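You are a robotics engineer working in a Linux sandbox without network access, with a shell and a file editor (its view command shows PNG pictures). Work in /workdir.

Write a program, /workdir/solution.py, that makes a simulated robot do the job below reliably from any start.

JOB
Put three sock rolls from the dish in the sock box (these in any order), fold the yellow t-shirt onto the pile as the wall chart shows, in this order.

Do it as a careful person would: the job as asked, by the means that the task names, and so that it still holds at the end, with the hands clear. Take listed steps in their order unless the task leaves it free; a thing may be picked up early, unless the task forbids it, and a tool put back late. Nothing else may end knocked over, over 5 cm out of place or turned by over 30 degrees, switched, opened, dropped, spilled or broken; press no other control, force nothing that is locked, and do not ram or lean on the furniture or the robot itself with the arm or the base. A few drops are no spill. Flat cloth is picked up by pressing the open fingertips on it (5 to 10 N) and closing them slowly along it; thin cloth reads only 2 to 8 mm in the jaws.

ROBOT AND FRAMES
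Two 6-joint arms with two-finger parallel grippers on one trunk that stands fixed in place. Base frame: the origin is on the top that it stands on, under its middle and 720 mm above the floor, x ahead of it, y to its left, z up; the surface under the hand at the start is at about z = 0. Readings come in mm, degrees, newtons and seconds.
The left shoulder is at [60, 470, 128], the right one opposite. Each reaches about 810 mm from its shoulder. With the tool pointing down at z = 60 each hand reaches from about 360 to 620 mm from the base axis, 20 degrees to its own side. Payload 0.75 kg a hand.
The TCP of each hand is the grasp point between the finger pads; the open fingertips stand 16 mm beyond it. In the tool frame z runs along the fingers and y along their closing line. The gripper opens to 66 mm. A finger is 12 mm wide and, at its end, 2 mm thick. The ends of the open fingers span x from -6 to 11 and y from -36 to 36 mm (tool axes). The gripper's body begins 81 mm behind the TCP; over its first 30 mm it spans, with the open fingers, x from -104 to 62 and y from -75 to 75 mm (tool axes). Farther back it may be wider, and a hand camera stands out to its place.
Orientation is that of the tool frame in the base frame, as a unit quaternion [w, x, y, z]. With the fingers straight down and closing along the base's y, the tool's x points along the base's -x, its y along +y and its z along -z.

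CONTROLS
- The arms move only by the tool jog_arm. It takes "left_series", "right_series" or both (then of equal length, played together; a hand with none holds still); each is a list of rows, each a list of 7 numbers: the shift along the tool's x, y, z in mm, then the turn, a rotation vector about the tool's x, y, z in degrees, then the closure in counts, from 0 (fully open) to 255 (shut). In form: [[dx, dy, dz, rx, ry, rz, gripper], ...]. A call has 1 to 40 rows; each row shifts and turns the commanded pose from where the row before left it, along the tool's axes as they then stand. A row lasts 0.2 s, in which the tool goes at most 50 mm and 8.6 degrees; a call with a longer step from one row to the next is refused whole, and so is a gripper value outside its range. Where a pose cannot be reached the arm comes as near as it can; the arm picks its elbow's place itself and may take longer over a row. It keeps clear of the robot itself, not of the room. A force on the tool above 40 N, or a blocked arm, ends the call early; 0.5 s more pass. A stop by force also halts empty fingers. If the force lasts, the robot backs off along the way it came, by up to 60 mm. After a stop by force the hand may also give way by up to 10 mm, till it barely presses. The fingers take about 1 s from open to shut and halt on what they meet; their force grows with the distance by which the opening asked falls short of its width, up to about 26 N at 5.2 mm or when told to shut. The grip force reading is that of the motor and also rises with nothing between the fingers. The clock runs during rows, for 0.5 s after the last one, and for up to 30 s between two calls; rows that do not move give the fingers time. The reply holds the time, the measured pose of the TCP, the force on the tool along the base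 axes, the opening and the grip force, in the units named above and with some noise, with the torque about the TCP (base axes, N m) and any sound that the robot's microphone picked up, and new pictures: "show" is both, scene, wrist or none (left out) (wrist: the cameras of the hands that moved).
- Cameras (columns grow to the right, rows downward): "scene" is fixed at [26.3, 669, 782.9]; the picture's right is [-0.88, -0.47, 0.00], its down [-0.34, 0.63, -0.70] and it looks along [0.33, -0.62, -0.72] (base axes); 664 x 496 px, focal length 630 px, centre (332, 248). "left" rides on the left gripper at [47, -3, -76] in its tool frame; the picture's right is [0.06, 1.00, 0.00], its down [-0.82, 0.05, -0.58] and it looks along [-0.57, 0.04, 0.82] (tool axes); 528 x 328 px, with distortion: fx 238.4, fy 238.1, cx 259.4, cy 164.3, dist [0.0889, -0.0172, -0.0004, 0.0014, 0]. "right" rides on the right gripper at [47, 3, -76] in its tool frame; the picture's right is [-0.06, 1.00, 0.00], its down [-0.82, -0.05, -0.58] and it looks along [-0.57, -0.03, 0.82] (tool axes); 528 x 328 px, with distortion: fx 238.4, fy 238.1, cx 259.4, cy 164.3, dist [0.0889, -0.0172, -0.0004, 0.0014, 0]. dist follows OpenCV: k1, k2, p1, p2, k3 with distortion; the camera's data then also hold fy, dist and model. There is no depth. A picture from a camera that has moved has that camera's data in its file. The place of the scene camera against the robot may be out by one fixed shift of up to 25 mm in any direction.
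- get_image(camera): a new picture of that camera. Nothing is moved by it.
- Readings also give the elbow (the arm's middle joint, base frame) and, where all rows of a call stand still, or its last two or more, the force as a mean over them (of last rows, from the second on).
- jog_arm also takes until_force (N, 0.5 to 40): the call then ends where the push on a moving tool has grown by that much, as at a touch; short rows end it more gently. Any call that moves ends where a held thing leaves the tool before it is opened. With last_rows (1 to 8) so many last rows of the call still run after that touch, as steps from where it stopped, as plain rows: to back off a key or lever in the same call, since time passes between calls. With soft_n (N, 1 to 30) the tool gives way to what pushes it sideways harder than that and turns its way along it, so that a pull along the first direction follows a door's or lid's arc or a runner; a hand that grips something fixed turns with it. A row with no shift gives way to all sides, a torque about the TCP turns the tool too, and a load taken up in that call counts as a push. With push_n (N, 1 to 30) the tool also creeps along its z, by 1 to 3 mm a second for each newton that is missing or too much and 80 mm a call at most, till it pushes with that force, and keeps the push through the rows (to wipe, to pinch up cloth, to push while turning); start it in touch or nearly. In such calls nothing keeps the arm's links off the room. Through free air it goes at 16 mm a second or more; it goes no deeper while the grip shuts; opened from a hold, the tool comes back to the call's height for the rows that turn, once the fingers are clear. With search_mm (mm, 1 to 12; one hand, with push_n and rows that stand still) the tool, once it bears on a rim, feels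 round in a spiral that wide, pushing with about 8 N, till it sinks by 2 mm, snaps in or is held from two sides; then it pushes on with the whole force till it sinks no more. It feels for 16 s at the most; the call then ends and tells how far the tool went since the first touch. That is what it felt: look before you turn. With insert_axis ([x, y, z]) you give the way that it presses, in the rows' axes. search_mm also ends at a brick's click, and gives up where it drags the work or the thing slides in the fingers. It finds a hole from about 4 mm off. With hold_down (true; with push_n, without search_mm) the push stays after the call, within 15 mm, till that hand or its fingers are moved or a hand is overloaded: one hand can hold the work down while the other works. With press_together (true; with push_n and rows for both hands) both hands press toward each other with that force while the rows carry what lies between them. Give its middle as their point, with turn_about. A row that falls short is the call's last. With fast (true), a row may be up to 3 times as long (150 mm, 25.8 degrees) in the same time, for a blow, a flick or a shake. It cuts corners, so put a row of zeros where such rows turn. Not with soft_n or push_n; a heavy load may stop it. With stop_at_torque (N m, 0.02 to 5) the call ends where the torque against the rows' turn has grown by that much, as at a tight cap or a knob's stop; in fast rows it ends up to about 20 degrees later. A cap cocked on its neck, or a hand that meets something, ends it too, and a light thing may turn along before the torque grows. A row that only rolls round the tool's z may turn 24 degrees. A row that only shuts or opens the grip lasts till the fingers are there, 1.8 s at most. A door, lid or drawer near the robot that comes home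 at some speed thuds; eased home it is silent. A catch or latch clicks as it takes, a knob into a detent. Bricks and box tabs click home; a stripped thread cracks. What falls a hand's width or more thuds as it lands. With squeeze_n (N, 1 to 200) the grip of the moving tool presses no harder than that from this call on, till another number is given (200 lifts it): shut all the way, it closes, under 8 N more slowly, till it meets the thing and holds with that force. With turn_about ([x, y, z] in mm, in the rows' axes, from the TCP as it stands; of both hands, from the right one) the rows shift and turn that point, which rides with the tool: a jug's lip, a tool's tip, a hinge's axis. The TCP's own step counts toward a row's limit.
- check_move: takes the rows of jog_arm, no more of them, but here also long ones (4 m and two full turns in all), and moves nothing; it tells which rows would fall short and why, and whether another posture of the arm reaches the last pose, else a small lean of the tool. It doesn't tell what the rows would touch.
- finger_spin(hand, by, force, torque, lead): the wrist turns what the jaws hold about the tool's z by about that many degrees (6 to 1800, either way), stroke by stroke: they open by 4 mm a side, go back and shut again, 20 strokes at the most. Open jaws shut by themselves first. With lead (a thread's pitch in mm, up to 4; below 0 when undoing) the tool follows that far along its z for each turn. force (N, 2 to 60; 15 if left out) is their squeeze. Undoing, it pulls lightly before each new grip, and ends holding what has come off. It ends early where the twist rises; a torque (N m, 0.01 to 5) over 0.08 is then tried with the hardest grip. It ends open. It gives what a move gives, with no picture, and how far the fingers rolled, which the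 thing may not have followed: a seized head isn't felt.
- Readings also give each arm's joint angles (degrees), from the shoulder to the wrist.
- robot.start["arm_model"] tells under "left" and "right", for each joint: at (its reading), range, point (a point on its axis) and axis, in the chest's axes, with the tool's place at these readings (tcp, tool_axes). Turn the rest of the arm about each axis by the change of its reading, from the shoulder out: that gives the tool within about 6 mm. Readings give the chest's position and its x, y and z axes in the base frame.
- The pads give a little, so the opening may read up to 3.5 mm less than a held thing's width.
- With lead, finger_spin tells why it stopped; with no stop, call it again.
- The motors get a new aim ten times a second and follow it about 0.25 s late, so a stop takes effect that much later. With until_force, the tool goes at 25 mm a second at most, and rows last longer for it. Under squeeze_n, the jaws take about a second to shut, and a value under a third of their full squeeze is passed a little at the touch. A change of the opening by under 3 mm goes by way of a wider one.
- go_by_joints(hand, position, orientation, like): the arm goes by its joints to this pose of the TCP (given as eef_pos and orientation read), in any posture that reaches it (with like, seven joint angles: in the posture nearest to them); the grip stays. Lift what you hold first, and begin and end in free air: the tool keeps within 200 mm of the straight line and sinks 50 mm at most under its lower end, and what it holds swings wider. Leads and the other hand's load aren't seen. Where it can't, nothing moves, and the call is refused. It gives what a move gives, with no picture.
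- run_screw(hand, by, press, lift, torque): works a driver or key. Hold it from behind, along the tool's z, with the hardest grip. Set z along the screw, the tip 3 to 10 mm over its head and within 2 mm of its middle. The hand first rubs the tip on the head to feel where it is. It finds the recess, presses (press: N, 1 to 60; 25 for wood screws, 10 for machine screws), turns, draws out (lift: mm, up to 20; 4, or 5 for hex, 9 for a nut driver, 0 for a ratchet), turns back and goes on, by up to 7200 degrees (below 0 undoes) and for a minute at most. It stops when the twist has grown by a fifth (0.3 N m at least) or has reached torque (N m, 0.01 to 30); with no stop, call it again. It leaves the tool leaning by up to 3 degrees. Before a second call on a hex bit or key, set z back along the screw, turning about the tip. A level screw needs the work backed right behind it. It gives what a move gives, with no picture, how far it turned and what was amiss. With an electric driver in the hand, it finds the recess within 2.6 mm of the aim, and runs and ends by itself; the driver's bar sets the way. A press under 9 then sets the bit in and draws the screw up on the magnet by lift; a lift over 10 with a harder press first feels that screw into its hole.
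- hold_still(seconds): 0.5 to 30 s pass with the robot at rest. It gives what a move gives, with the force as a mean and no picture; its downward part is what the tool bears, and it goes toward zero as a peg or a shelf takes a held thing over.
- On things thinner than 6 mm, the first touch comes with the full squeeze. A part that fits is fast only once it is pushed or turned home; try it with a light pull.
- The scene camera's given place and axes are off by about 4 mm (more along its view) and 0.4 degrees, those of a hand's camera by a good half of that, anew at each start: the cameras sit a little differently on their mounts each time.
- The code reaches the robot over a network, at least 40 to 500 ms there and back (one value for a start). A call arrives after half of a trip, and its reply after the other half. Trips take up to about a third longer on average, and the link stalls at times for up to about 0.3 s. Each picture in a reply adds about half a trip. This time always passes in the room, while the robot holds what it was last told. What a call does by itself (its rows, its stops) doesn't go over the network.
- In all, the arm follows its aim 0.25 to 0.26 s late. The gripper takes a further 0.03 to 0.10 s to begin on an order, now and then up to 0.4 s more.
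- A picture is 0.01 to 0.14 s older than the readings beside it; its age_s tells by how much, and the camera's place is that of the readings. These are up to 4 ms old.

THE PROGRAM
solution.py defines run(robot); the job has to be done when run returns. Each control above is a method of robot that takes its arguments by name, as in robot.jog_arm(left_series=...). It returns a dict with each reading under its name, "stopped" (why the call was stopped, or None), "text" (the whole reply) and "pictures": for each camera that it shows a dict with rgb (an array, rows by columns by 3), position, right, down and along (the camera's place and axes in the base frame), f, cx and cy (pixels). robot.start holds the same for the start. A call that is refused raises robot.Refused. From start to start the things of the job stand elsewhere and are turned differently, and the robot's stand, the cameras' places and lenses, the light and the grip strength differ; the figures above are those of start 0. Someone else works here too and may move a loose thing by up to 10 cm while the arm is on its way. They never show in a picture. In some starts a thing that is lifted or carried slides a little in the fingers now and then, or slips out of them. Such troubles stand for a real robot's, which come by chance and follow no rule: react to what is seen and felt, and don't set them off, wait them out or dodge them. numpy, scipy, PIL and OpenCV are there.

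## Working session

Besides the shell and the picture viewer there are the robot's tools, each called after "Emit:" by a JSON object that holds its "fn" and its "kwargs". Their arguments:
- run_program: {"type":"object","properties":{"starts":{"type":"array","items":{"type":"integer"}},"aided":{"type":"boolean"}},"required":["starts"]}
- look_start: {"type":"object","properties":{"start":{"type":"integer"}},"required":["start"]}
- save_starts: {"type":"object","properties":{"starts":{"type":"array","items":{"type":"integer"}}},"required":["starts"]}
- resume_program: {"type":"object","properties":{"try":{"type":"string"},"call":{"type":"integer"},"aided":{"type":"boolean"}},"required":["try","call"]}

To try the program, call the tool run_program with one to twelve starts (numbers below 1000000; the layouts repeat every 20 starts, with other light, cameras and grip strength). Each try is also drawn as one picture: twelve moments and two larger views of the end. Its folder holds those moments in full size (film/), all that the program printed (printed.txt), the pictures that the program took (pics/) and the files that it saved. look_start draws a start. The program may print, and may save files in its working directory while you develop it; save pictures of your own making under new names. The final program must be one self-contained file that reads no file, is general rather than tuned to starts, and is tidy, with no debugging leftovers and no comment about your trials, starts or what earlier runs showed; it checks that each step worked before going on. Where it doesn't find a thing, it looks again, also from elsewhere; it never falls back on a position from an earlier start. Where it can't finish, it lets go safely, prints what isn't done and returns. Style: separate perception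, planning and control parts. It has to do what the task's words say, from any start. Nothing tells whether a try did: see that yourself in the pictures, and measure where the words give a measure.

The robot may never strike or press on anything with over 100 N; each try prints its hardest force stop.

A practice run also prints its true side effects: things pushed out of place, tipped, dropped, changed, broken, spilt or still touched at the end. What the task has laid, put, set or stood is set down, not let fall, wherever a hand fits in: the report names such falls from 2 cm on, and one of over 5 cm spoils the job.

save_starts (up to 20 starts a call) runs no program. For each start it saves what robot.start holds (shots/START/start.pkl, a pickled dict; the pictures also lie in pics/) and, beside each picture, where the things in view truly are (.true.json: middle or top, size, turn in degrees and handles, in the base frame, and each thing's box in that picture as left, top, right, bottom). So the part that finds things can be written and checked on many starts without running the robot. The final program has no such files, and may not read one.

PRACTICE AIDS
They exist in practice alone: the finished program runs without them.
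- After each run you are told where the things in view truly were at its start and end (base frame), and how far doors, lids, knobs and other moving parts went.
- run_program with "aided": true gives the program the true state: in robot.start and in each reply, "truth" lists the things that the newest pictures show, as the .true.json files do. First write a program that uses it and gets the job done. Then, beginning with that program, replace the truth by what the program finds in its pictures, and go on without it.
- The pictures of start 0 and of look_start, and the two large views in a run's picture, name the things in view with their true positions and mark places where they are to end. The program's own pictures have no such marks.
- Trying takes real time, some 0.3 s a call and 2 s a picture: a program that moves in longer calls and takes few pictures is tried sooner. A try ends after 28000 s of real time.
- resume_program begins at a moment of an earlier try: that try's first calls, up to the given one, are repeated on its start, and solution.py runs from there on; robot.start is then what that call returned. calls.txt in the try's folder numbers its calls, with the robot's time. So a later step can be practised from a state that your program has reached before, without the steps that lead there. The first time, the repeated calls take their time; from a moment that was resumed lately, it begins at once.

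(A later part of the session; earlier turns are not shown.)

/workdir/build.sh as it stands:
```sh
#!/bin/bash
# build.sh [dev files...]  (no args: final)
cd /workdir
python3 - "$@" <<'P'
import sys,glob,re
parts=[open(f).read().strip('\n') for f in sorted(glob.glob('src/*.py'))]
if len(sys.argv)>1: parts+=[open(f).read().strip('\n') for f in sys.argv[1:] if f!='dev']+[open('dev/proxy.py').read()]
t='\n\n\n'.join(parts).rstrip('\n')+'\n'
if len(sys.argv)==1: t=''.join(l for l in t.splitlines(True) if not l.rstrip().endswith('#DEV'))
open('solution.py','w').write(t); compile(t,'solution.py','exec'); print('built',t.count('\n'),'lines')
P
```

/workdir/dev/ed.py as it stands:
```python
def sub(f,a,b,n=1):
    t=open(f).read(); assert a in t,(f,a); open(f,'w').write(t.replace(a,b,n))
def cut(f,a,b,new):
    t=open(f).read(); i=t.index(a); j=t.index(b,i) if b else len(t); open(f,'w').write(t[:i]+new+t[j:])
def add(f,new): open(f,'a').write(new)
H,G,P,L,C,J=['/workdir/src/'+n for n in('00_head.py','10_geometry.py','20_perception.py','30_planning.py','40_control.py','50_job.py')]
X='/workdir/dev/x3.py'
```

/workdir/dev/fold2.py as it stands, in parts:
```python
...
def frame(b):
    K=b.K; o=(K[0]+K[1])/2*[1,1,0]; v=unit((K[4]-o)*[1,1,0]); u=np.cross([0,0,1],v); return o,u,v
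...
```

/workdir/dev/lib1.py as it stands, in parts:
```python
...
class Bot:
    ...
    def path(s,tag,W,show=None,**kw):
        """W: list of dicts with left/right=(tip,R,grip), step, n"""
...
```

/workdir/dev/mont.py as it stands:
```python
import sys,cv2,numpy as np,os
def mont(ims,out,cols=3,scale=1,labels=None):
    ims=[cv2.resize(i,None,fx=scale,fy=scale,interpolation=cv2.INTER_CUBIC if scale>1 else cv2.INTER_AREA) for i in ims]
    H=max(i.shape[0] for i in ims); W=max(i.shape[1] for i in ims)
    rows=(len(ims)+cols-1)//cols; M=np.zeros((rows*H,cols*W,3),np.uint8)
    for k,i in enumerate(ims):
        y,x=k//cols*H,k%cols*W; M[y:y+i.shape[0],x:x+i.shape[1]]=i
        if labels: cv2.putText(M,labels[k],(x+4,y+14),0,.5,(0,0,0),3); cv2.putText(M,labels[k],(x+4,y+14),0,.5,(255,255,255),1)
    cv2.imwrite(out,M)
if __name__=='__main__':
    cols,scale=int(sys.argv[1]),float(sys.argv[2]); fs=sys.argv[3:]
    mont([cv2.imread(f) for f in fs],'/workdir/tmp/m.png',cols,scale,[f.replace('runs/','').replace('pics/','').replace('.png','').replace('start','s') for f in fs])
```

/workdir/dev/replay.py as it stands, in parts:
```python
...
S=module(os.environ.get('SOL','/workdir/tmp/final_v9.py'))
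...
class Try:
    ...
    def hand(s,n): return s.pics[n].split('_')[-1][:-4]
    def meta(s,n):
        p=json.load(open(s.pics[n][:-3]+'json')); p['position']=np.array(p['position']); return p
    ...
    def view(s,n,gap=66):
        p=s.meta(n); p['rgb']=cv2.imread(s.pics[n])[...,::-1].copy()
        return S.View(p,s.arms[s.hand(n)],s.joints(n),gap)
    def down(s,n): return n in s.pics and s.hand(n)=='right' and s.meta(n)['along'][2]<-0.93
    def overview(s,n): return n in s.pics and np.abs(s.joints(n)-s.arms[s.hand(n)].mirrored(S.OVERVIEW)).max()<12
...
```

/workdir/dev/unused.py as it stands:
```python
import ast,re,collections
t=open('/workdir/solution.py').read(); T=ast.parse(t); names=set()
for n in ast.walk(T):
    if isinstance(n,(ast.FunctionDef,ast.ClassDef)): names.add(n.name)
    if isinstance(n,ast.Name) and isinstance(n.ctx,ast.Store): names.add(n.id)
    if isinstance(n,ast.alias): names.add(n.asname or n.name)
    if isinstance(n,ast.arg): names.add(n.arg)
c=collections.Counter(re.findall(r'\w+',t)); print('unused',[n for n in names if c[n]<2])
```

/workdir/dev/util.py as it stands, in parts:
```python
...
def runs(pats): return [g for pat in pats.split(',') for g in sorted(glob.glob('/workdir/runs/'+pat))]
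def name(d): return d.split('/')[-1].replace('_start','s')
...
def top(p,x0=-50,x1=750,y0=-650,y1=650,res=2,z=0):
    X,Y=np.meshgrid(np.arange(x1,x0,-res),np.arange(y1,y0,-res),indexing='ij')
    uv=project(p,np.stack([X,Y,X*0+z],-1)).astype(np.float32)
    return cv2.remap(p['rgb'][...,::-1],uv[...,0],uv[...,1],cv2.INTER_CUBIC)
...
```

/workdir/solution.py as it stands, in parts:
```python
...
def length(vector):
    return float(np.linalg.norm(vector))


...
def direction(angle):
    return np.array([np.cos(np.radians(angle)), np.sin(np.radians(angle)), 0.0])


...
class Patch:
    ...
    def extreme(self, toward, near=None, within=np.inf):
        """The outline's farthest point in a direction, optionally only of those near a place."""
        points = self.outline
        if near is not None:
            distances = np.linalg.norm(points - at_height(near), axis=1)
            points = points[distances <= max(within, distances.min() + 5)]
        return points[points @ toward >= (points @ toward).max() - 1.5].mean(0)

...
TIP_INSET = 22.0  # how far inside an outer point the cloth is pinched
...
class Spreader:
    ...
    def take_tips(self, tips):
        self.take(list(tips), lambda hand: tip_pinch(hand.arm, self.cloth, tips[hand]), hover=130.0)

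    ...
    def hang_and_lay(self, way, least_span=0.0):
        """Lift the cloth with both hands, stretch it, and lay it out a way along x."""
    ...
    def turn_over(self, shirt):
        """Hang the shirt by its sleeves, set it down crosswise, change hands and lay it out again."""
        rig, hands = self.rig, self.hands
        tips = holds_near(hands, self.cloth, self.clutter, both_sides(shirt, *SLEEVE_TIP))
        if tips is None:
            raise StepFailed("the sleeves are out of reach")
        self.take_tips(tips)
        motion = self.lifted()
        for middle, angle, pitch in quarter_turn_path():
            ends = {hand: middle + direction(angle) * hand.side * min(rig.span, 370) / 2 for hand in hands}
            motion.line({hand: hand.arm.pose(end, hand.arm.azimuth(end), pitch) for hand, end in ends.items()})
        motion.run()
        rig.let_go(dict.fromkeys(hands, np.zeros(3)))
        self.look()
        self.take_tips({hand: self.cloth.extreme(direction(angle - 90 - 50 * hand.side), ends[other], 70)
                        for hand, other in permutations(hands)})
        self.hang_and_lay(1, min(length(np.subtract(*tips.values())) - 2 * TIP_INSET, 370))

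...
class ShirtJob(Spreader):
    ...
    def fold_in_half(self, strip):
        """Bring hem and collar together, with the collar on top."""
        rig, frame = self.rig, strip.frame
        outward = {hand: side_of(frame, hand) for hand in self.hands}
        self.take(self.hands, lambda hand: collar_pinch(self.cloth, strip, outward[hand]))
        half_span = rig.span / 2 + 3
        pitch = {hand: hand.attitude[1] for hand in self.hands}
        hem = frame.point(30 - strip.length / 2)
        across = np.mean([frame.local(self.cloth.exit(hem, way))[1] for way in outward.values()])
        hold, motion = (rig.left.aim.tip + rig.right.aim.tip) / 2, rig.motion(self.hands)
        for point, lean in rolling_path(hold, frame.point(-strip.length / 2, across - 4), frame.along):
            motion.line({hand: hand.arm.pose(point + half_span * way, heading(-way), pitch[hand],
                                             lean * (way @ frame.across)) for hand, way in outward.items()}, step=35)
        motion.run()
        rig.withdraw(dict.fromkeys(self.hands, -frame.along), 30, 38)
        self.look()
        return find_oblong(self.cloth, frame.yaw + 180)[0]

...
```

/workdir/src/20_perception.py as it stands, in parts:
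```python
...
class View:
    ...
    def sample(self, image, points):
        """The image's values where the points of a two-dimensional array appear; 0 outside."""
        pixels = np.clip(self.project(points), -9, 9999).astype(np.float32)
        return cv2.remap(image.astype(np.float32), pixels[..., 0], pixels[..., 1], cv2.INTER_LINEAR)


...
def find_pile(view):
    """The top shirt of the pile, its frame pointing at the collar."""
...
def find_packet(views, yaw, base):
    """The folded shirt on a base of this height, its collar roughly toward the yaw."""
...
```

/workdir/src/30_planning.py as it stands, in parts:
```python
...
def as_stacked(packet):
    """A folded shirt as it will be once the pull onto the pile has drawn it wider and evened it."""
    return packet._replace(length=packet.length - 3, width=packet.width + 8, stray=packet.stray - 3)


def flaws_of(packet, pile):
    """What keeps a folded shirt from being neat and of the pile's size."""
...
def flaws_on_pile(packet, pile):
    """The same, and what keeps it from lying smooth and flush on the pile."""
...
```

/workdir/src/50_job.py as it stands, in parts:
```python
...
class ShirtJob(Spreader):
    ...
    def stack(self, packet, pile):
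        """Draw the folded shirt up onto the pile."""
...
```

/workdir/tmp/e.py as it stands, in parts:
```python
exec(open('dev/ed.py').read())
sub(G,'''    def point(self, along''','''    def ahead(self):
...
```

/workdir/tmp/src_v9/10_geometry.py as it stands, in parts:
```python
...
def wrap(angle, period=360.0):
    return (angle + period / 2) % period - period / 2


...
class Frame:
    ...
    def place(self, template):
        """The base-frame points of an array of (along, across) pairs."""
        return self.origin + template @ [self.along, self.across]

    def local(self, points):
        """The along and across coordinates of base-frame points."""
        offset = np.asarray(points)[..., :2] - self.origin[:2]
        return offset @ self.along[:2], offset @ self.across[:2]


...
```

View /workdir/tmp/m.png

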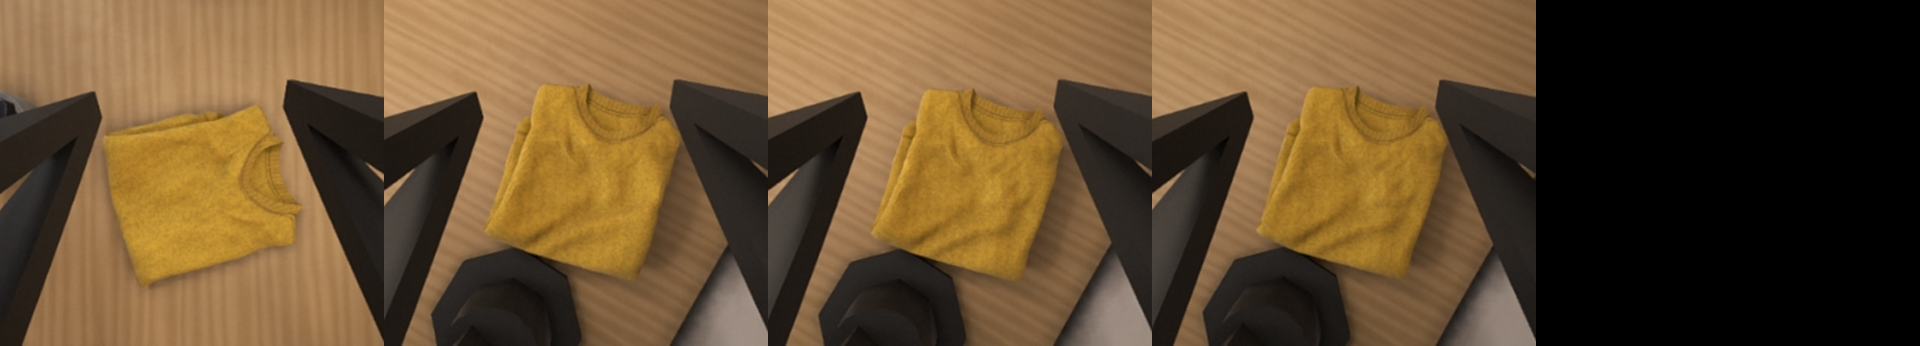

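```bash
cd /workdir; cat dev/fake.py | cut -c1-260; ./build.sh dev/res.py && timeout 400 python3 dev/fake.py 2>&1 | sort | uniq -c | cut -c1-150; ./build.sh; cp solution.py tmp/final_v10.py
```

```text
"""kinematic smoke test"""
import sys,time; sys.path.insert(0,'/workdir/dev')
from util import *
import solution as S
st=pickle.load(open('/workdir/shots/2/start.pkl','rb'))
class Fake:
    Refused=KeyError
    def __init__(s):
        s.start=dict(st); s.p={h:np.array(st[h+'_eef_pos']) for h in('left','right')}; s.R={h:q2R(st[h+'_orientation']) for h in s.p}; s.w={h:66 for h in s.p}; s.t=0; s.truth={'small yellow t-shirt':{'centre':[0,-70,0]}}; s.q={}
    def jog_arm(s,**k):
        tr={h:[(s.p[h],s.R[h])] for h in s.p}
        for h in s.p:
            rows=k.get(h+'_series',[]); assert len(rows)<=40; A=S.Arm(1 if h=='left' else -1)
            for r in rows:
                assert np.linalg.norm(r[:3])<=50 and np.linalg.norm(r[3:6])<=8.6 and 0<=r[6]<=255
                s.p[h]=s.p[h]+s.R[h]@r[:3]; s.R[h]=s.R[h]@S.turn(*r[3:6]); s.w[h]=max(66*(1-r[6]/255),36 if s.p[h][1]>225 and h=='left' and W['socks']<3 and not W['began'] else 7)
                q=A.inverse(S.Pose(s.p[h]+s.R[h]@S.TIP,s.R[h]))
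                if max(abs(q[5]),abs(q[3]))>172 or q[4]>125 or q[4]<8 or q[1]>69 or (h in s.q and np.abs(q-s.q[h]).max()>35):
                    f=sys._getframe(3); print('  JOINT',h,q.round(),s.q[h].round(),f.f_code.co_name,f.f_back.f_code.co_name,f.f_back.f_back.f_code.co_name)
                s.q[h]=q; tr[h].append((s.p[h],s.R[h]))
        B=np.array([[0,0,10,8],[0,0,-40,30],[0,55,-96,22],[0,-55,-96,22],[-82,0,-100,25],[55,0,-85,30],[0,0,-130,40],[0,0,-200,40]],float); worst=999
        for i in range(max(map(len,tr.values()))):
            C=[]
            for h in tr:
                p,R=tr[h][min(i,len(tr[h])-1)]; A=S.Arm(1 if h=='left' else -1); q=A.inverse(S.Pose(p+R@S.TIP,R)); e=A.shoulder+A.UPPER*(S.turn(z=q[0])@S.turn(y=q[1]+A.SLANT))[:,2]
                c=p+B[:,:3]@R.T; C.append(np.r_[c,np.linspace(c[-1],e,7)[1:]])
            rad=np.r_[B[:,3],[35]*6]; worst=min(worst,(np.linalg.norm(C[0][:,None]-C[1],axis=2)-rad-rad[:,None]).min(),*[(np.hypot(*c.T[:2])-rad-40).min()+.1 for c in C],*[(690-c[:,0]-rad).min() for c in C],(C[1][:,1]-rad+645).min())
        if worst<12: f=sys._getframe(3); print('  NEAR',round(worst),f.f_code.co_name,f.f_back.f_code.co_name,f.f_back.f_back.f_code.co_name,*s.p.values())
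        s.t+=.8+.2*len(k.get('left_series') or k['right_series']); r={'stopped':None,'text':'','time_s':s.t}
        for h in s.p: r.update({h+'_eef_pos':s.p[h].tolist(),h+'_orientation':np.roll(Rot.from_matrix(s.R[h]).as_quat(),1).tolist(),h+'_width':s.w[h],h+'_wrist_force':[0,0,12]})
        return r
    def get_image(s,camera):
        h=camera; p=dict(st['pictures'][h]); M=s.R[h]@q2R(st[h+'_orientation']).T
        p['position']=s.p[h]+M@(p['position']-st[h+'_eef_pos'])
        for k in('right','down','along'): p[k]=M@p[k]
        return {'pictures':{h:p}}
W={}
def poly(F,pts):
    pts=pts+[(a,-b) for a,b in pts[::-1]]; m=np.zeros(S.GRID.shape[:2],np.uint8)
    cv2.fillPoly(m,[np.array([((F.point(*p)-S.GRID[0,0])/S.CELL)[1::-1] for p in pts]).round().astype(np.int32)],1); return m
def rect(x,y,yaw,l,w): return poly(S.Frame((x,y),yaw),[(-l/2,w/2),(l/2,w/2)])
FLAT=[(0,156),(258,156),(240,175),(300,225),(392,133),(428,55),(415,1)]
def colour_at(view,colour,points):
    if colour[0] in "bn": m=rect(280,320,90,220,130)
    if colour=='pink': m=poly(S.Frame(W['pile'][:2],W['pile'][2]),[(-114,94),(100,94),(114,55),(100,1)])
    if colour=='red': m=sum(rect(280,320+56*(i-1),0,64,40) if i<W['socks'] else rect(450,250+72*i,0,64,40) for i in range(3))
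    if colour=='yellow':
        F=W['F']; m={'heap':lambda:rect(280,-60,60,190,150),'ss':lambda:poly(S.Frame((280,-40),0),[(0,156),(200,165),(240,220),(260,220)]),'flat':lambda:poly(F,FLAT),
            'cross':lambda:poly(S.Frame((335,-200),95),[(0,150),(140,150),(170,205),(210,205)]),'strip':lambda:poly(F,[(0,92),(410,92),(428,55),(415,1)]),'packet':lambda:poly(F,[(-15,92),(207,92)]),'ready':lambda:rect(*W['goal'],220,186),'piled':lambda:rect(*W
    i=np.clip(((points-S.GRID[0,0])[...,:2]/S.CELL).round().astype(int),0,np.subtract(m.shape,1)); return (m[i[...,0],i[...,1]]>0).astype(np.int8)*2-1
if __name__=='__main__':
    S.colour_at=colour_at; S.calibrate=lambda *a:5000; S.snap=lambda *a:0; S.log=print if len(sys.argv)>1 else lambda *a:a[0]=='TROUBLE' and print(*a)
    S.hangs_under=lambda *a:False; S.find_upper_face=lambda v,c,b:np.array([c.centre+[0,0,25]]*3+[c.centre+[50,-80,40]]); S.find_neckline=lambda *a:(3,0)
    def after(c,n,f,first=False):
        o=getattr(c,n)
        def g(s,*a,**k):
            if first: f(*a)
            r=o(s,*a,**k)
            if not first: f(*a)
            return r
        setattr(c,n,g)
    after(S.SockJob,'put',lambda:W.update(socks=W['socks']+1)); after(S.Spreader,'spread',lambda:W.update(began=1),1)
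    after(S.Spreader,'hang_and_lay',lambda way,*a:W.update(s='flat' if way<0 else 'ss')); after(S.Spreader,'turn_over',lambda *a:W.update(s='cross',up=0),1)
    after(S.ShirtJob,'fold_in',lambda h,sh,pl,*a:W.update(s='strip' if h.side>0 and pl is S.flank_pinch else 'flat')); after(S.Rig,'withdraw',lambda *a:W.update(s={'strip':'packet','ready':'piled'}.get(W['s'],W['s'])))
    after(S.ShirtJob,'slide',lambda f,g:W.update(s='ready',goal=(*g.origin[:2],g.yaw)),1); after(S.Spreader,'lay_alone',lambda *a:W.update(s='heap'))
    S.Spreader.is_face_up=lambda *a:W['up']
    for k in range(4):
         S.START=-20*k-20; W.update(s='heap',began=0,up=k%2,socks=0,F=S.Frame((148-10*k,[-20,-50,-60,-65][k]),0),pile=[(282,-434,-3),(440,-450,-31),(400,-445,20),(301,-461,14)][k]); t=time.time(); f=Fake(); S._run(f); print(k,W['s'],'sim',f.t,'cpu',time.time()
built 1860 lines
      1   NEAR 11 withdraw g stack [209.3 242.5 622.3] [ 435.7 -525.2  167.3]
      1   NEAR 7 withdraw g stack [209.3 242.5 622.3] [ 329.  -544.6  162.7]
      1 0 piled sim 1968.0000000000057 cpu 31.698814392089844
      1 1 piled sim 2060.4000000000055 cpu 33.92516231536865
      1 2 piled sim 2013.4000000000049 cpu 30.798234701156616
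      1 3 piled sim 1910.400000000004 cpu 29.025919675827026
      3 Not done: folding the t-shirt onto the pile (it is off the pile's edges).
      1 Not done: folding the t-shirt onto the pile (its length is off, it is off the pile's edges).
built 1752 lines
```

```bash
cd /workdir; cat > dev/judge.py <<'E'
"""judge.py runs: every inspection of final-build runs, with the flaws; end top views to tmp/m.png"""
import sys; sys.path.insert(0,'/workdir/dev')
from replay import *
from mont import mont
ims=[];lab=[]
for d in runs(sys.argv[1]):
    t=Try(d); pile=None; i=20; looks=0; out=[]
    while i<len(t.ns):
        tri=t.ns[i:i+3]; z=[t.meta(n)['position'][2] for n in tri]
        if t.hand(tri[0])=='left' and t.overview(tri[0]): looks+=1
        if t.down(tri[0]) and z[0]>490 and len(tri)>1 and t.down(tri[1]): pile=S.find_pile(t.view(tri[1])) or pile; i+=2; continue
        if pile and len(tri)==3 and all(t.hand(n)=='right' and t.meta(n)['along'][2]<-.9 for n in tri) and 330<min(z) and max(z)<490:
            base=42 if t.meta(tri[2])['position'][1]<-330 else 0
            if base and out and out[-1][1]: out.pop()
            out.append((tri,base,pile,looks)); i+=3; continue
        i+=1
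    for tri,base,pile,looks in out:
        V=[t.view(n) for n in tri]; p=S.find_packet(V,pile.frame.yaw,base)
        if p is None: print(name(d),tri[0],'no packet'); continue
        al,ac=pile.frame.local(p.outline); over=np.array([al.max()-pile.length/2,-al.min()-pile.length/2,ac.max()-pile.width/2,-ac.min()-pile.width/2]).round().astype(int)
        print(name(d),tri[0],f't{t.shot[tri[0]][1]:.0f} looks{looks}','PILE ' if base else 'table',f'L{p.length:.0f} W{p.width:.0f} fill{p.fill:.2f} stray{p.stray:.1f} lump{p.lump:.0f} col{p.collar}',
              *([f'yaw{S.wrap(p.frame.yaw-pile.frame.yaw):.0f}',over] if base else []),S.flaws_on_pile(p,pile) if base else S.flaws_of(S.as_stacked(p),pile),flush=True)
        if base:
            a=np.arange(150,-150,-1.); P=pile.frame.place(np.stack(np.meshgrid(a,a,indexing='ij'),-1))+[0,0,60]
            im=V[-1].sample(V[-1].rgb[...,::-1],P).astype(np.uint8).copy(); cv2.rectangle(im,(int(150-pile.width/2),int(150-pile.length/2)),(int(150+pile.width/2),int(150+pile.length/2)),(255,0,255))
            ims.append(im); lab.append(f'{d[-4:]} {"END" if tri[2]==t.ns[-1] else "rej"} L{p.length:.0f} W{p.width:.0f}')
mont(ims,'/workdir/tmp/m.png',6,1.0,lab)
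E
SOL=/workdir/tmp/final_v10.py python3 dev/judge.py '037_*'
```

```text
037s2200 266 t497 looks11 table L219 W193 fill0.97 stray7.7 lump11 col-2 []
037s2200 301 t570 looks13 PILE  L213 W190 fill0.96 stray5.6 lump6 col-6 yaw-1 [ -3  -5 -23  31] ["it is off the pile's edges"]
037s2200 488 t1007 looks25 table L222 W190 fill0.98 stray4.0 lump9 col0 []
037s2200 514 t1064 looks25 PILE  L221 W192 fill0.98 stray5.0 lump6 col0 yaw3 [-1  4 11  2] []
037s2221 269 t536 looks11 table L238 W191 fill0.95 stray9.6 lump20 col-6 []
037s2221 313 t647 looks11 PILE  L226 W205 fill0.97 stray11.8 lump9 col2 yaw-3 [ 9  6 18 10] ['something sticks out', "it is off the pile's edges"]
037s2242 207 t335 looks6 table L222 W184 fill0.98 stray5.3 lump18 col-4 []
037s2242 236 t393 looks6 PILE  L219 W190 fill0.97 stray5.4 lump8 col-10 yaw2 [ 7 -6  7 -1] []
037s2263 268 t555 looks11 table L233 W195 fill0.96 stray7.0 lump19 col-6 []
037s2263 303 t641 looks11 PILE  L226 W194 fill0.96 stray8.7 lump9 col-4 yaw-4 [ 6  1 13  5] []
037s2263 642 t1556 looks35 table L222 W186 fill0.99 stray4.1 lump16 col-6 []
037s2263 676 t1642 looks35 PILE  L222 W192 fill0.98 stray7.3 lump10 col-4 yaw0 [10 -4  3  8] []
037s2284 269 t479 looks11 table L218 W182 fill0.98 stray7.0 lump18 col-8 []
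037s2284 305 t555 looks11 PILE  L213 W188 fill0.96 stray11.7 lump7 col-12 yaw6 [-7  1 10  5] ['something sticks out']
037s2284 540 t1083 looks26 table L212 W192 fill0.97 stray8.1 lump17 col4 ['its length is off']
037s2284 744 t1552 looks39 table L220 W188 fill0.98 stray5.6 lump18 col10 []
037s2284 962 t2039 looks55 table L214 W191 fill0.98 stray4.2 lump32 col4 []
037s2284 996 t2116 looks55 PILE  L215 W200 fill0.97 stray3.4 lump9 col2 yaw1 [-1 -4  8  8] []
037s2305 193 t308 looks6 table L224 W178 fill0.98 stray9.6 lump12 col6 []
037s2305 232 t384 looks7 PILE  L219 W181 fill0.98 stray6.8 lump8 col-2 yaw4 [ -2   3 -21  27] ["it is off the pile's edges"]
037s2305 433 t838 looks20 table L230 W187 fill0.99 stray3.5 lump10 col0 []
037s2305 470 t918 looks20 PILE  L224 W194 fill0.96 stray9.7 lump9 col-10 yaw3 [ 8 -5 12  2] []
037s2305 624 t1272 looks30 table L219 W180 fill0.99 stray12.3 lump16 col-4 []
037s2305 669 t1373 looks30 PILE  L213 W190 fill0.98 stray5.7 lump8 col-2 yaw3 [-8  2 11  3] []
037s2326 266 t487 looks11 table L217 W188 fill0.97 stray5.3 lump12 col-8 []
037s2326 310 t588 looks11 PILE  L208 W193 fill0.98 stray4.7 lump7 col-14 yaw3 [-6 -3  9  4] ['its length is off']
037s2326 538 t1118 looks26 table L231 W185 fill0.97 stray8.5 lump13 col-10 []
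037s2326 572 t1197 looks26 PILE  L225 W190 fill0.98 stray8.7 lump10 col-6 yaw4 [ 2  3 14  7] []
037s2347 205 t341 looks6 table L226 W185 fill0.97 stray5.6 lump12 col6 []
037s2347 225 t378 looks6 PILE  L221 W189 fill0.98 stray6.2 lump7 col2 yaw2 [1 4 3 6] []
037s2368 195 t346 looks6 table L232 W180 fill0.99 stray6.2 lump12 col0 []
037s2368 241 t450 looks6 PILE  L228 W194 fill0.97 stray7.3 lump8 col-10 yaw8 [ 3  6 23  4] ["it is off the pile's edges"]
037s2389 267 t471 looks11 table L227 W175 fill0.99 stray3.4 lump12 col2 []
037s2389 295 t526 looks11 PILE  L221 W183 fill0.98 stray11.3 lump8 col-4 yaw4 [ 3  1 17 -2] ['something sticks out', "it is off the pile's edges"]
037s2389 969 t2106 looks58 table L231 W188 fill0.97 stray5.2 lump18 col2 []
037s2389 995 t2160 looks58 PILE  L220 W188 fill0.99 stray5.4 lump8 col-2 yaw5 [0 6 8 5] []
037s2410 197 t328 looks6 table L221 W178 fill0.97 stray8.7 lump11 col-12 []
037s2410 225 t389 looks6 PILE  L217 W187 fill0.98 stray8.4 lump6 col0 yaw4 [1 2 9 2] []
037s2431 245 t492 looks9 table L233 W187 fill0.98 stray5.5 lump8 col0 []
037s2431 273 t558 looks9 PILE  L225 W193 fill0.98 stray7.8 lump9 col-2 yaw-0 [11  1  4  7] []
```

```bash
cd /workdir; python3 - <<'E'
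exec(open('dev/ed.py').read())
sub(J,'''        self.take_tips({hand: self.cloth.extreme(direction(angle - 90 - 50 * hand.side), ends[other], 70)
                        for hand, other in permutations(hands)})
        self.hang_and_lay(1, min(length(np.subtract(*tips.values())) - 2 * TIP_INSET, 370))''',
'''        leading_corners = {hand: self.cloth.extreme(direction(angle - 90 - 50 * hand.side), ends[other], 70)
                           for hand, other in permutations(hands)}
        self.take_tips(leading_corners)
        self.hang_and_lay(1, min(length(np.subtract(*tips.values())) - 2 * TIP_INSET, 370))''')
sub(J,'''        """Bring hem and collar together, with the collar on top."""''','''        """Lay the collar half over the hem half: the fold of hem up, already turned over."""''')
E
./build.sh dev/res.py && timeout 400 python3 dev/fake.py 2>&1 | sort | uniq -c | cut -c1-150; ./build.sh; python3 dev/unused.py; awk 'length>118{print FILENAME": "FNR}' solution.py; grep -n -E "log\(|snap\(|cheat|DEV|open\(" solution.py; cp solution.py tmp/final_v10.py; rm -rf tmp/src_v10; cp -r src tmp/src_v10; diff tmp/final_v9.py solution.py | grep -c '^[<>]'
```

```text
built 1861 lines
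      1   NEAR 11 withdraw g stack [209.3 242.5 622.3] [ 435.7 -525.2  167.3]
      1   NEAR 7 withdraw g stack [209.3 242.5 622.3] [ 329.  -544.6  162.7]
      1 0 piled sim 1968.0000000000057 cpu 29.47833251953125
      1 1 piled sim 2060.4000000000055 cpu 31.480701684951782
      1 2 piled sim 2013.4000000000049 cpu 29.51167130470276
      1 3 piled sim 1910.400000000004 cpu 28.393616199493408
      3 Not done: folding the t-shirt onto the pile (it is off the pile's edges).
      1 Not done: folding the t-shirt onto the pile (its length is off, it is off the pile's edges).
built 1753 lines
unused []
237:        return -np.diff(np.log(cv2.GaussianBlur(self.rgb.astype(np.float32), (0, 0), 0.8) + 6))
473:    shade = np.log(view.sample(view.rgb[..., 1], shirt.place(spots) + z * UP) + 6)
601:        shade = np.log(view.rgb[..., :2].astype(np.float32) + 6).mean(2)
87
```

```bash
cd /workdir; python3 - <<'E'
exec(open('dev/ed.py').read())
sub(J,'''        self.hang_and_lay(1, min(length(np.subtract(*tips.values())) - 2 * TIP_INSET, 370))''',
'''        spread_span, crosswise_span = (length(np.subtract(*pair.values())) for pair in (tips, leading_corners))
        self.hang_and_lay(1, min(spread_span - 2 * TIP_INSET, crosswise_span + 10, 370))''')
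E
./build.sh dev/res.py && timeout 400 python3 dev/fake.py 2>&1 | sort | uniq -c | cut -c1-110; ./build.sh; awk 'length>118{print FILENAME": "FNR}' solution.py; cp solution.py tmp/final_v10.py; rm -rf tmp/src_v10; cp -r src tmp/src_v10
```

```text
built 1862 lines
      1   NEAR 11 withdraw g stack [209.3 242.5 622.3] [ 435.7 -525.2  167.3]
      1   NEAR 7 withdraw g stack [209.3 242.5 622.3] [ 329.  -544.6  162.7]
      1 0 piled sim 1968.0000000000057 cpu 29.043918132781982
      1 1 piled sim 2060.4000000000055 cpu 26.559017419815063
      1 2 piled sim 2013.4000000000049 cpu 25.808343648910522
      1 3 piled sim 1910.400000000004 cpu 23.88211750984192
      3 Not done: folding the t-shirt onto the pile (it is off the pile's edges).
      1 Not done: folding the t-shirt onto the pile (its length is off, it is off the pile's edges).
built 1754 lines
```

Emit:
{"fn": "run_program", "kwargs": {"starts": [2448,2469,2490,2511,2532,2553,2574,2595,2616,2637,2658,2679]}}

```text
start 2448: the program ran to its end; ended at 364 s after 193 calls; force stops 0; side effects: none; picture: runs/040_start2448/film.png
truly, at the start (base frame, mm): sock roll middle [463.0, 388.0, 22.0], turned -100.0 degrees; sock box top [278.0, 325.0, 4.0], turned -92.0 degrees; sock roll middle [460.0, 317.0, 22.0], turned -93.0 degrees; sock roll middle [456.0, 245.0, 22.0], turned -86.0 degrees; small yellow t-shirt middle [282.0, -69.0, 32.0], its own corners (two of the hem, then the upper outer ends) [[361.0, -65.0, 1.0], [289.0, -73.0, 1.0], [233.0, 29.0, 1.0], [337.0, -146.0, 1.0]], the middle of its top edge [198.0, -47.0, 5.0], 20% lying open; folded pink t-shirt middle [397.0, -453.0, 31.0], turned -113.0 degrees; folded blue t-shirt middle [402.0, -460.0, 10.0], turned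 -116.0 degrees; sock box middle [278.0, 325.0, 28.0], turned -92.0 degrees; dish middle [460.0, 317.0, 8.0], turned -93.0 degrees
truly, at the end (base frame, mm): sock roll middle [272.0, 270.0, 22.0], turned -92.0 degrees; sock box top [278.0, 325.0, 4.0], turned -92.0 degrees; sock roll middle [273.0, 322.0, 22.0], turned -90.0 degrees; sock roll middle [275.0, 377.0, 22.0], turned -92.0 degrees; small yellow t-shirt middle [389.0, -449.0, 54.0], its own corners (two of the hem, then the upper outer ends) [[462.0, -439.0, 52.0], [432.0, -490.0, 56.0], [366.0, -531.0, 49.0], [456.0, -427.0, 53.0]], the middle of its top edge [496.0, -498.0, 43.0], 30% lying open; folded pink t-shirt middle [397.0, -453.0, 31.0], turned -113.0 degrees; folded blue t-shirt middle [402.0, -460.0, 10.0], turned -116.0 degrees

start 2469: the program ran to its end; ended at 531 s after 261 calls; force stops 0; side effects: none; picture: runs/040_start2469/film.png
truly, at the start (base frame, mm): sock roll middle [467.0, 389.0, 22.0], turned -105.0 degrees; sock box top [280.0, 319.0, 4.0], turned -86.0 degrees; sock roll middle [449.0, 247.0, 22.0], turned -91.0 degrees; sock roll middle [458.0, 318.0, 22.0], turned -98.0 degrees; small yellow t-shirt middle [288.0, -51.0, 32.0], its own corners (two of the hem, then the upper outer ends) [[209.0, -55.0, 1.0], [281.0, -47.0, 1.0], [337.0, -149.0, 1.0], [233.0, 26.0, 1.0]], the middle of its top edge [372.0, -73.0, 5.0], 21% lying open; folded pink t-shirt middle [383.0, -457.0, 31.0], turned -106.0 degrees; folded blue t-shirt middle [390.0, -468.0, 10.0], turned -108.0 degrees; sock box middle [280.0, 319.0, 28.0], turned -86.0 degrees; dish middle [458.0, 318.0, 8.0], turned -98.0 degrees
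truly, at the end (base frame, mm): sock roll middle [281.0, 263.0, 22.0], turned -87.0 degrees; sock box top [280.0, 319.0, 4.0], turned -86.0 degrees; sock roll middle [277.0, 319.0, 22.0], turned -86.0 degrees; sock roll middle [274.0, 373.0, 22.0], turned -87.0 degrees; small yellow t-shirt middle [367.0, -453.0, 54.0], its own corners (two of the hem, then the upper outer ends) [[437.0, -441.0, 52.0], [414.0, -498.0, 52.0], [387.0, -492.0, 52.0], [399.0, -396.0, 51.0]], the middle of its top edge [484.0, -482.0, 43.0], 30% lying open; folded pink t-shirt middle [383.0, -457.0, 31.0], turned -106.0 degrees; folded blue t-shirt middle [390.0, -468.0, 10.0], turned -108.0 degrees

start 2490: the program ran to its end; ended at 377 s after 195 calls; force stops 0; side effects: none; picture: runs/040_start2490/film.png
truly, at the start (base frame, mm): sock roll middle [444.0, 334.0, 22.0], turned -102.0 degrees; sock box top [285.0, 340.0, 4.0], turned -90.0 degrees; sock roll middle [430.0, 263.0, 22.0], turned -95.0 degrees; sock roll middle [459.0, 404.0, 22.0], turned -109.0 degrees; small yellow t-shirt middle [282.0, -69.0, 32.0], its own corners (two of the hem, then the upper outer ends) [[361.0, -65.0, 1.0], [289.0, -73.0, 1.0], [233.0, 29.0, 1.0], [337.0, -146.0, 1.0]], the middle of its top edge [198.0, -47.0, 5.0], 20% lying open; folded pink t-shirt middle [352.0, -449.0, 31.0], turned -71.0 degrees; folded blue t-shirt middle [365.0, -450.0, 10.0], turned -74.0 degrees; sock box middle [285.0, 340.0, 28.0], turned -90.0 degrees; dish middle [444.0, 334.0, 8.0], turned -102.0 degrees
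truly, at the end (base frame, mm): sock roll middle [280.0, 282.0, 22.0], turned -90.0 degrees; sock box top [285.0, 340.0, 4.0], turned -90.0 degrees; sock roll middle [280.0, 336.0, 22.0], turned -89.0 degrees; sock roll middle [280.0, 394.0, 22.0], turned -90.0 degrees; small yellow t-shirt middle [346.0, -450.0, 53.0], its own corners (two of the hem, then the upper outer ends) [[409.0, -382.0, 49.0], [413.0, -451.0, 58.0], [382.0, -531.0, 47.0], [374.0, -440.0, 48.0]], the middle of its top edge [457.0, -424.0, 43.0], 30% lying open; folded pink t-shirt middle [352.0, -449.0, 31.0], turned -71.0 degrees; folded blue t-shirt middle [365.0, -450.0, 10.0], turned -74.0 degrees

start 2511: the program ran to its end; ended at 564 s after 254 calls; force stops 0; side effects: none; picture: runs/040_start2511/film.png
truly, at the start (base frame, mm): sock roll middle [429.0, 328.0, 22.0], turned -93.0 degrees; sock box top [285.0, 333.0, 4.0], turned -88.0 degrees; sock roll middle [425.0, 257.0, 22.0], turned -86.0 degrees; sock roll middle [432.0, 400.0, 22.0], turned -100.0 degrees; small yellow t-shirt middle [288.0, -51.0, 32.0], its own corners (two of the hem, then the upper outer ends) [[209.0, -55.0, 1.0], [281.0, -47.0, 1.0], [337.0, -149.0, 1.0], [233.0, 26.0, 1.0]], the middle of its top edge [372.0, -73.0, 5.0], 21% lying open; folded pink t-shirt middle [301.0, -461.0, 31.0], turned -76.0 degrees; folded blue t-shirt middle [314.0, -460.0, 10.0], turned -79.0 degrees; sock box middle [285.0, 333.0, 28.0], turned -88.0 degrees; dish middle [429.0, 328.0, 8.0], turned -93.0 degrees
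truly, at the end (base frame, mm): sock roll middle [283.0, 279.0, 22.0], turned -88.0 degrees; sock box top [286.0, 333.0, 4.0], turned -88.0 degrees; sock roll middle [282.0, 332.0, 22.0], turned -88.0 degrees; sock roll middle [281.0, 385.0, 22.0], turned -87.0 degrees; small yellow t-shirt middle [288.0, -462.0, 55.0], its own corners (two of the hem, then the upper outer ends) [[379.0, -408.0, 48.0], [376.0, -472.0, 50.0], [324.0, -513.0, 52.0], [237.0, -414.0, 58.0]], the middle of its top edge [391.0, -420.0, 45.0], 29% lying open; folded pink t-shirt middle [301.0, -461.0, 31.0], turned -76.0 degrees; folded blue t-shirt middle [314.0, -460.0, 10.0], turned -79.0 degrees

start 2532: the program ran to its end; ended at 725 s after 323 calls; force stops 0; side effects: none; picture: runs/040_start2532/film.png
truly, at the start (base frame, mm): sock roll middle [471.0, 398.0, 22.0], turned -102.0 degrees; sock box top [284.0, 339.0, 4.0], turned -91.0 degrees; sock roll middle [465.0, 326.0, 22.0], turned -95.0 degrees; sock roll middle [459.0, 254.0, 22.0], turned -88.0 degrees; small yellow t-shirt middle [288.0, -51.0, 32.0], its own corners (two of the hem, then the upper outer ends) [[209.0, -55.0, 1.0], [281.0, -47.0, 1.0], [337.0, -149.0, 1.0], [233.0, 26.0, 1.0]], the middle of its top edge [372.0, -73.0, 5.0], 21% lying open; folded pink t-shirt middle [369.0, -439.0, 31.0], turned -107.0 degrees; folded blue t-shirt middle [376.0, -449.0, 10.0], turned -109.0 degrees; sock box middle [284.0, 339.0, 28.0], turned -91.0 degrees; dish middle [465.0, 326.0, 8.0], turned -95.0 degrees
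truly, at the end (base frame, mm): sock roll middle [280.0, 285.0, 22.0], turned -90.0 degrees; sock box top [284.0, 339.0, 4.0], turned -91.0 degrees; sock roll middle [282.0, 339.0, 22.0], turned -91.0 degrees; sock roll middle [284.0, 393.0, 22.0], turned -91.0 degrees; small yellow t-shirt middle [360.0, -439.0, 55.0], its own corners (two of the hem, then the upper outer ends) [[436.0, -424.0, 49.0], [393.0, -474.0, 51.0], [385.0, -494.0, 51.0], [414.0, -388.0, 52.0]], the middle of its top edge [460.0, -470.0, 43.0], 28% lying open; folded pink t-shirt middle [369.0, -439.0, 31.0], turned -107.0 degrees; folded blue t-shirt middle [376.0, -449.0, 10.0], turned -109.0 degrees

start 2553: the program ran to its end; ended at 412 s after 198 calls; force stops 0; side effects: none; picture: runs/040_start2553/film.png
truly, at the start (base frame, mm): sock roll middle [430.0, 248.0, 22.0], turned -84.0 degrees; sock box top [284.0, 287.0, 4.0], turned -88.0 degrees; sock roll middle [431.0, 320.0, 22.0], turned -91.0 degrees; sock roll middle [432.0, 392.0, 22.0], turned -98.0 degrees; small yellow t-shirt middle [282.0, -69.0, 32.0], its own corners (two of the hem, then the upper outer ends) [[361.0, -65.0, 1.0], [289.0, -73.0, 1.0], [233.0, 29.0, 1.0], [337.0, -146.0, 1.0]], the middle of its top edge [198.0, -47.0, 5.0], 20% lying open; folded pink t-shirt middle [432.0, -445.0, 31.0], turned -89.0 degrees; folded blue t-shirt middle [443.0, -453.0, 10.0], turned -92.0 degrees; sock box middle [284.0, 287.0, 28.0], turned -88.0 degrees; dish middle [431.0, 320.0, 8.0], turned -91.0 degrees
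truly, at the end (base frame, mm): sock roll middle [283.0, 231.0, 22.0], turned -89.0 degrees; sock box top [284.0, 286.0, 4.0], turned -88.0 degrees; sock roll middle [280.0, 287.0, 22.0], turned -89.0 degrees; sock roll middle [279.0, 341.0, 22.0], turned -89.0 degrees; small yellow t-shirt middle [423.0, -444.0, 55.0], its own corners (two of the hem, then the upper outer ends) [[489.0, -403.0, 52.0], [480.0, -450.0, 57.0], [417.0, -507.0, 51.0], [444.0, -364.0, 50.0]], the middle of its top edge [539.0, -448.0, 43.0], 29% lying open; folded pink t-shirt middle [432.0, -445.0, 31.0], turned -89.0 degrees; folded blue t-shirt middle [443.0, -453.0, 10.0], turned -92.0 degrees

start 2574: the program ran to its end; ended at 367 s after 193 calls; force stops 0; side effects: none; picture: runs/040_start2574/film.png
truly, at the start (base frame, mm): sock roll middle [450.0, 327.0, 22.0], turned -97.0 degrees; sock box top [289.0, 328.0, 4.0], turned -91.0 degrees; sock roll middle [442.0, 255.0, 22.0], turned -90.0 degrees; sock roll middle [459.0, 398.0, 22.0], turned -104.0 degrees; small yellow t-shirt middle [282.0, -69.0, 32.0], its own corners (two of the hem, then the upper outer ends) [[361.0, -65.0, 1.0], [289.0, -73.0, 1.0], [233.0, 29.0, 1.0], [337.0, -146.0, 1.0]], the middle of its top edge [198.0, -47.0, 5.0], 20% lying open; folded pink t-shirt middle [402.0, -434.0, 31.0], turned -121.0 degrees; folded blue t-shirt middle [405.0, -442.0, 10.0], turned -123.0 degrees; sock box middle [289.0, 328.0, 28.0], turned -91.0 degrees; dish middle [450.0, 327.0, 8.0], turned -97.0 degrees
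truly, at the end (base frame, mm): sock roll middle [283.0, 271.0, 22.0], turned -90.0 degrees; sock box top [289.0, 328.0, 4.0], turned -91.0 degrees; sock roll middle [284.0, 327.0, 22.0], turned -91.0 degrees; sock roll middle [285.0, 384.0, 22.0], turned -91.0 degrees; small yellow t-shirt middle [389.0, -434.0, 55.0], its own corners (two of the hem, then the upper outer ends) [[472.0, -435.0, 51.0], [438.0, -475.0, 59.0], [357.0, -476.0, 51.0], [447.0, -426.0, 46.0]], the middle of its top edge [480.0, -500.0, 43.0], 29% lying open; folded pink t-shirt middle [402.0, -434.0, 31.0], turned -121.0 degrees; folded blue t-shirt middle [405.0, -442.0, 10.0], turned -123.0 degrees

start 2595: the program ran to its end; ended at 467 s after 198 calls; force stops 0; side effects: none; picture: runs/040_start2595/film.png
truly, at the start (base frame, mm): sock roll middle [452.0, 256.0, 22.0], turned -85.0 degrees; sock box top [284.0, 330.0, 4.0], turned -97.0 degrees; sock roll middle [457.0, 400.0, 22.0], turned -99.0 degrees; sock roll middle [454.0, 328.0, 22.0], turned -92.0 degrees; small yellow t-shirt middle [282.0, -69.0, 32.0], its own corners (two of the hem, then the upper outer ends) [[361.0, -65.0, 1.0], [289.0, -73.0, 1.0], [233.0, 29.0, 1.0], [337.0, -146.0, 1.0]], the middle of its top edge [198.0, -47.0, 5.0], 20% lying open; folded pink t-shirt middle [295.0, -441.0, 31.0], turned -68.0 degrees; folded blue t-shirt middle [308.0, -444.0, 10.0], turned -70.0 degrees; sock box middle [284.0, 330.0, 28.0], turned -97.0 degrees; dish middle [454.0, 328.0, 8.0], turned -92.0 degrees
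truly, at the end (base frame, mm): sock roll middle [272.0, 276.0, 22.0], turned -97.0 degrees; sock box top [284.0, 330.0, 4.0], turned -97.0 degrees; sock roll middle [280.0, 329.0, 22.0], turned -95.0 degrees; sock roll middle [287.0, 385.0, 22.0], turned -96.0 degrees; small yellow t-shirt middle [291.0, -444.0, 54.0], its own corners (two of the hem, then the upper outer ends) [[339.0, -378.0, 51.0], [360.0, -455.0, 49.0], [328.0, -482.0, 54.0], [267.0, -385.0, 51.0]], the middle of its top edge [390.0, -389.0, 43.0], 30% lying open; folded pink t-shirt middle [295.0, -441.0, 31.0], turned -68.0 degrees; folded blue t-shirt middle [308.0, -444.0, 10.0], turned -70.0 degrees

start 2616: the program ran to its end; ended at 689 s after 263 calls; force stops 0; side effects: none; picture: runs/040_start2616/film.png
truly, at the start (base frame, mm): sock roll middle [443.0, 257.0, 22.0], turned -87.0 degrees; sock box top [279.0, 288.0, 4.0], turned -79.0 degrees; sock roll middle [448.0, 329.0, 22.0], turned -94.0 degrees; sock roll middle [452.0, 401.0, 22.0], turned -101.0 degrees; small yellow t-shirt middle [288.0, -51.0, 32.0], its own corners (two of the hem, then the upper outer ends) [[209.0, -55.0, 1.0], [281.0, -47.0, 1.0], [337.0, -149.0, 1.0], [233.0, 26.0, 1.0]], the middle of its top edge [372.0, -73.0, 5.0], 21% lying open; folded pink t-shirt middle [387.0, -443.0, 31.0], turned -80.0 degrees; folded blue t-shirt middle [400.0, -442.0, 10.0], turned -82.0 degrees; sock box middle [279.0, 288.0, 28.0], turned -79.0 degrees; dish middle [448.0, 329.0, 8.0], turned -94.0 degrees
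truly, at the end (base frame, mm): sock roll middle [285.0, 233.0, 22.0], turned -79.0 degrees; sock box top [279.0, 288.0, 4.0], turned -79.0 degrees; sock roll middle [272.0, 287.0, 22.0], turned -80.0 degrees; sock roll middle [265.0, 341.0, 22.0], turned -79.0 degrees; small yellow t-shirt middle [380.0, -444.0, 54.0], its own corners (two of the hem, then the upper outer ends) [[444.0, -419.0, 57.0], [445.0, -467.0, 55.0], [411.0, -441.0, 51.0], [398.0, -379.0, 59.0]], the middle of its top edge [488.0, -426.0, 46.0], 28% lying open; folded pink t-shirt middle [387.0, -443.0, 31.0], turned -80.0 degrees; folded blue t-shirt middle [400.0, -442.0, 10.0], turned -82.0 degrees

start 2637: the program ran to its end; ended at 361 s after 192 calls; force stops 0; side effects: none; picture: runs/040_start2637/film.png
truly, at the start (base frame, mm): sock roll middle [446.0, 257.0, 22.0], turned -89.0 degrees; sock box top [273.0, 311.0, 4.0], turned -99.0 degrees; sock roll middle [453.0, 329.0, 22.0], turned -96.0 degrees; sock roll middle [461.0, 400.0, 22.0], turned -103.0 degrees; small yellow t-shirt middle [282.0, -69.0, 32.0], its own corners (two of the hem, then the upper outer ends) [[361.0, -65.0, 1.0], [289.0, -73.0, 1.0], [233.0, 29.0, 1.0], [337.0, -146.0, 1.0]], the middle of its top edge [198.0, -47.0, 5.0], 20% lying open; folded pink t-shirt middle [410.0, -452.0, 31.0], turned -105.0 degrees; folded blue t-shirt middle [417.0, -463.0, 10.0], turned -108.0 degrees; sock box middle [273.0, 311.0, 28.0], turned -99.0 degrees; dish middle [453.0, 329.0, 8.0], turned -96.0 degrees
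truly, at the end (base frame, mm): sock roll middle [262.0, 255.0, 22.0], turned -99.0 degrees; sock box top [273.0, 311.0, 4.0], turned -99.0 degrees; sock roll middle [268.0, 307.0, 22.0], turned -99.0 degrees; sock roll middle [278.0, 363.0, 22.0], turned -99.0 degrees; small yellow t-shirt middle [395.0, -445.0, 55.0], its own corners (two of the hem, then the upper outer ends) [[463.0, -428.0, 49.0], [434.0, -495.0, 60.0], [398.0, -476.0, 50.0], [458.0, -390.0, 54.0]], the middle of its top edge [509.0, -478.0, 43.0], 29% lying open; folded pink t-shirt middle [410.0, -452.0, 31.0], turned -105.0 degrees; folded blue t-shirt middle [417.0, -463.0, 10.0], turned -108.0 degrees

start 2658: the program ran to its end; ended at 860 s after 387 calls; force stops 0; side effects: none; picture: runs/040_start2658/film.png
truly, at the start (base frame, mm): sock roll middle [431.0, 331.0, 22.0], turned -95.0 degrees; sock box top [274.0, 325.0, 4.0], turned -86.0 degrees; sock roll middle [425.0, 259.0, 22.0], turned -88.0 degrees; sock roll middle [437.0, 403.0, 22.0], turned -102.0 degrees; small yellow t-shirt middle [288.0, -51.0, 32.0], its own corners (two of the hem, then the upper outer ends) [[209.0, -55.0, 1.0], [281.0, -47.0, 1.0], [337.0, -149.0, 1.0], [233.0, 26.0, 1.0]], the middle of its top edge [372.0, -73.0, 5.0], 21% lying open; folded pink t-shirt middle [440.0, -449.0, 31.0], turned -94.0 degrees; folded blue t-shirt middle [449.0, -461.0, 10.0], turned -96.0 degrees; sock box middle [274.0, 325.0, 28.0], turned -86.0 degrees; dish middle [431.0, 331.0, 8.0], turned -95.0 degrees
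truly, at the end (base frame, mm): sock roll middle [271.0, 270.0, 22.0], turned -86.0 degrees; sock roll middle [271.0, 325.0, 22.0], turned -86.0 degrees; sock roll middle [264.0, 378.0, 22.0], turned -86.0 degrees; small yellow t-shirt middle [428.0, -448.0, 56.0], its own corners (two of the hem, then the upper outer ends) [[505.0, -435.0, 58.0], [459.0, -498.0, 62.0], [440.0, -462.0, 57.0], [445.0, -418.0, 51.0]], the middle of its top edge [537.0, -454.0, 43.0], 27% lying open; folded pink t-shirt middle [440.0, -449.0, 31.0], turned -94.0 degrees; folded blue t-shirt middle [449.0, -461.0, 10.0], turned -96.0 degrees

start 2679: the program ran to its end; ended at 413 s after 190 calls; force stops 0; side effects: none; picture: runs/040_start2679/film.png
truly, at the start (base frame, mm): sock roll middle [448.0, 328.0, 22.0], turned -84.0 degrees; sock box top [275.0, 291.0, 4.0], turned -99.0 degrees; sock roll middle [455.0, 256.0, 22.0], turned -77.0 degrees; sock roll middle [441.0, 400.0, 22.0], turned -91.0 degrees; small yellow t-shirt middle [282.0, -69.0, 32.0], its own corners (two of the hem, then the upper outer ends) [[361.0, -65.0, 1.0], [289.0, -73.0, 1.0], [233.0, 29.0, 1.0], [337.0, -146.0, 1.0]], the middle of its top edge [198.0, -47.0, 5.0], 20% lying open; folded pink t-shirt middle [405.0, -439.0, 31.0], turned -71.0 degrees; folded blue t-shirt middle [419.0, -440.0, 10.0], turned -74.0 degrees; sock box middle [275.0, 291.0, 28.0], turned -99.0 degrees; dish middle [448.0, 328.0, 8.0], turned -84.0 degrees
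truly, at the end (base frame, mm): sock roll middle [264.0, 240.0, 22.0], turned -99.0 degrees; sock box top [275.0, 291.0, 4.0], turned -99.0 degrees; sock roll middle [271.0, 293.0, 22.0], turned -98.0 degrees; sock roll middle [279.0, 343.0, 22.0], turned -98.0 degrees; small yellow t-shirt middle [393.0, -443.0, 54.0], its own corners (two of the hem, then the upper outer ends) [[452.0, -378.0, 50.0], [456.0, -426.0, 56.0], [418.0, -501.0, 52.0], [415.0, -392.0, 50.0]], the middle of its top edge [502.0, -417.0, 44.0], 29% lying open; folded pink t-shirt middle [405.0, -439.0, 31.0], turned -71.0 degrees; folded blue t-shirt middle [419.0, -440.0, 10.0], turned -74.0 degrees
```

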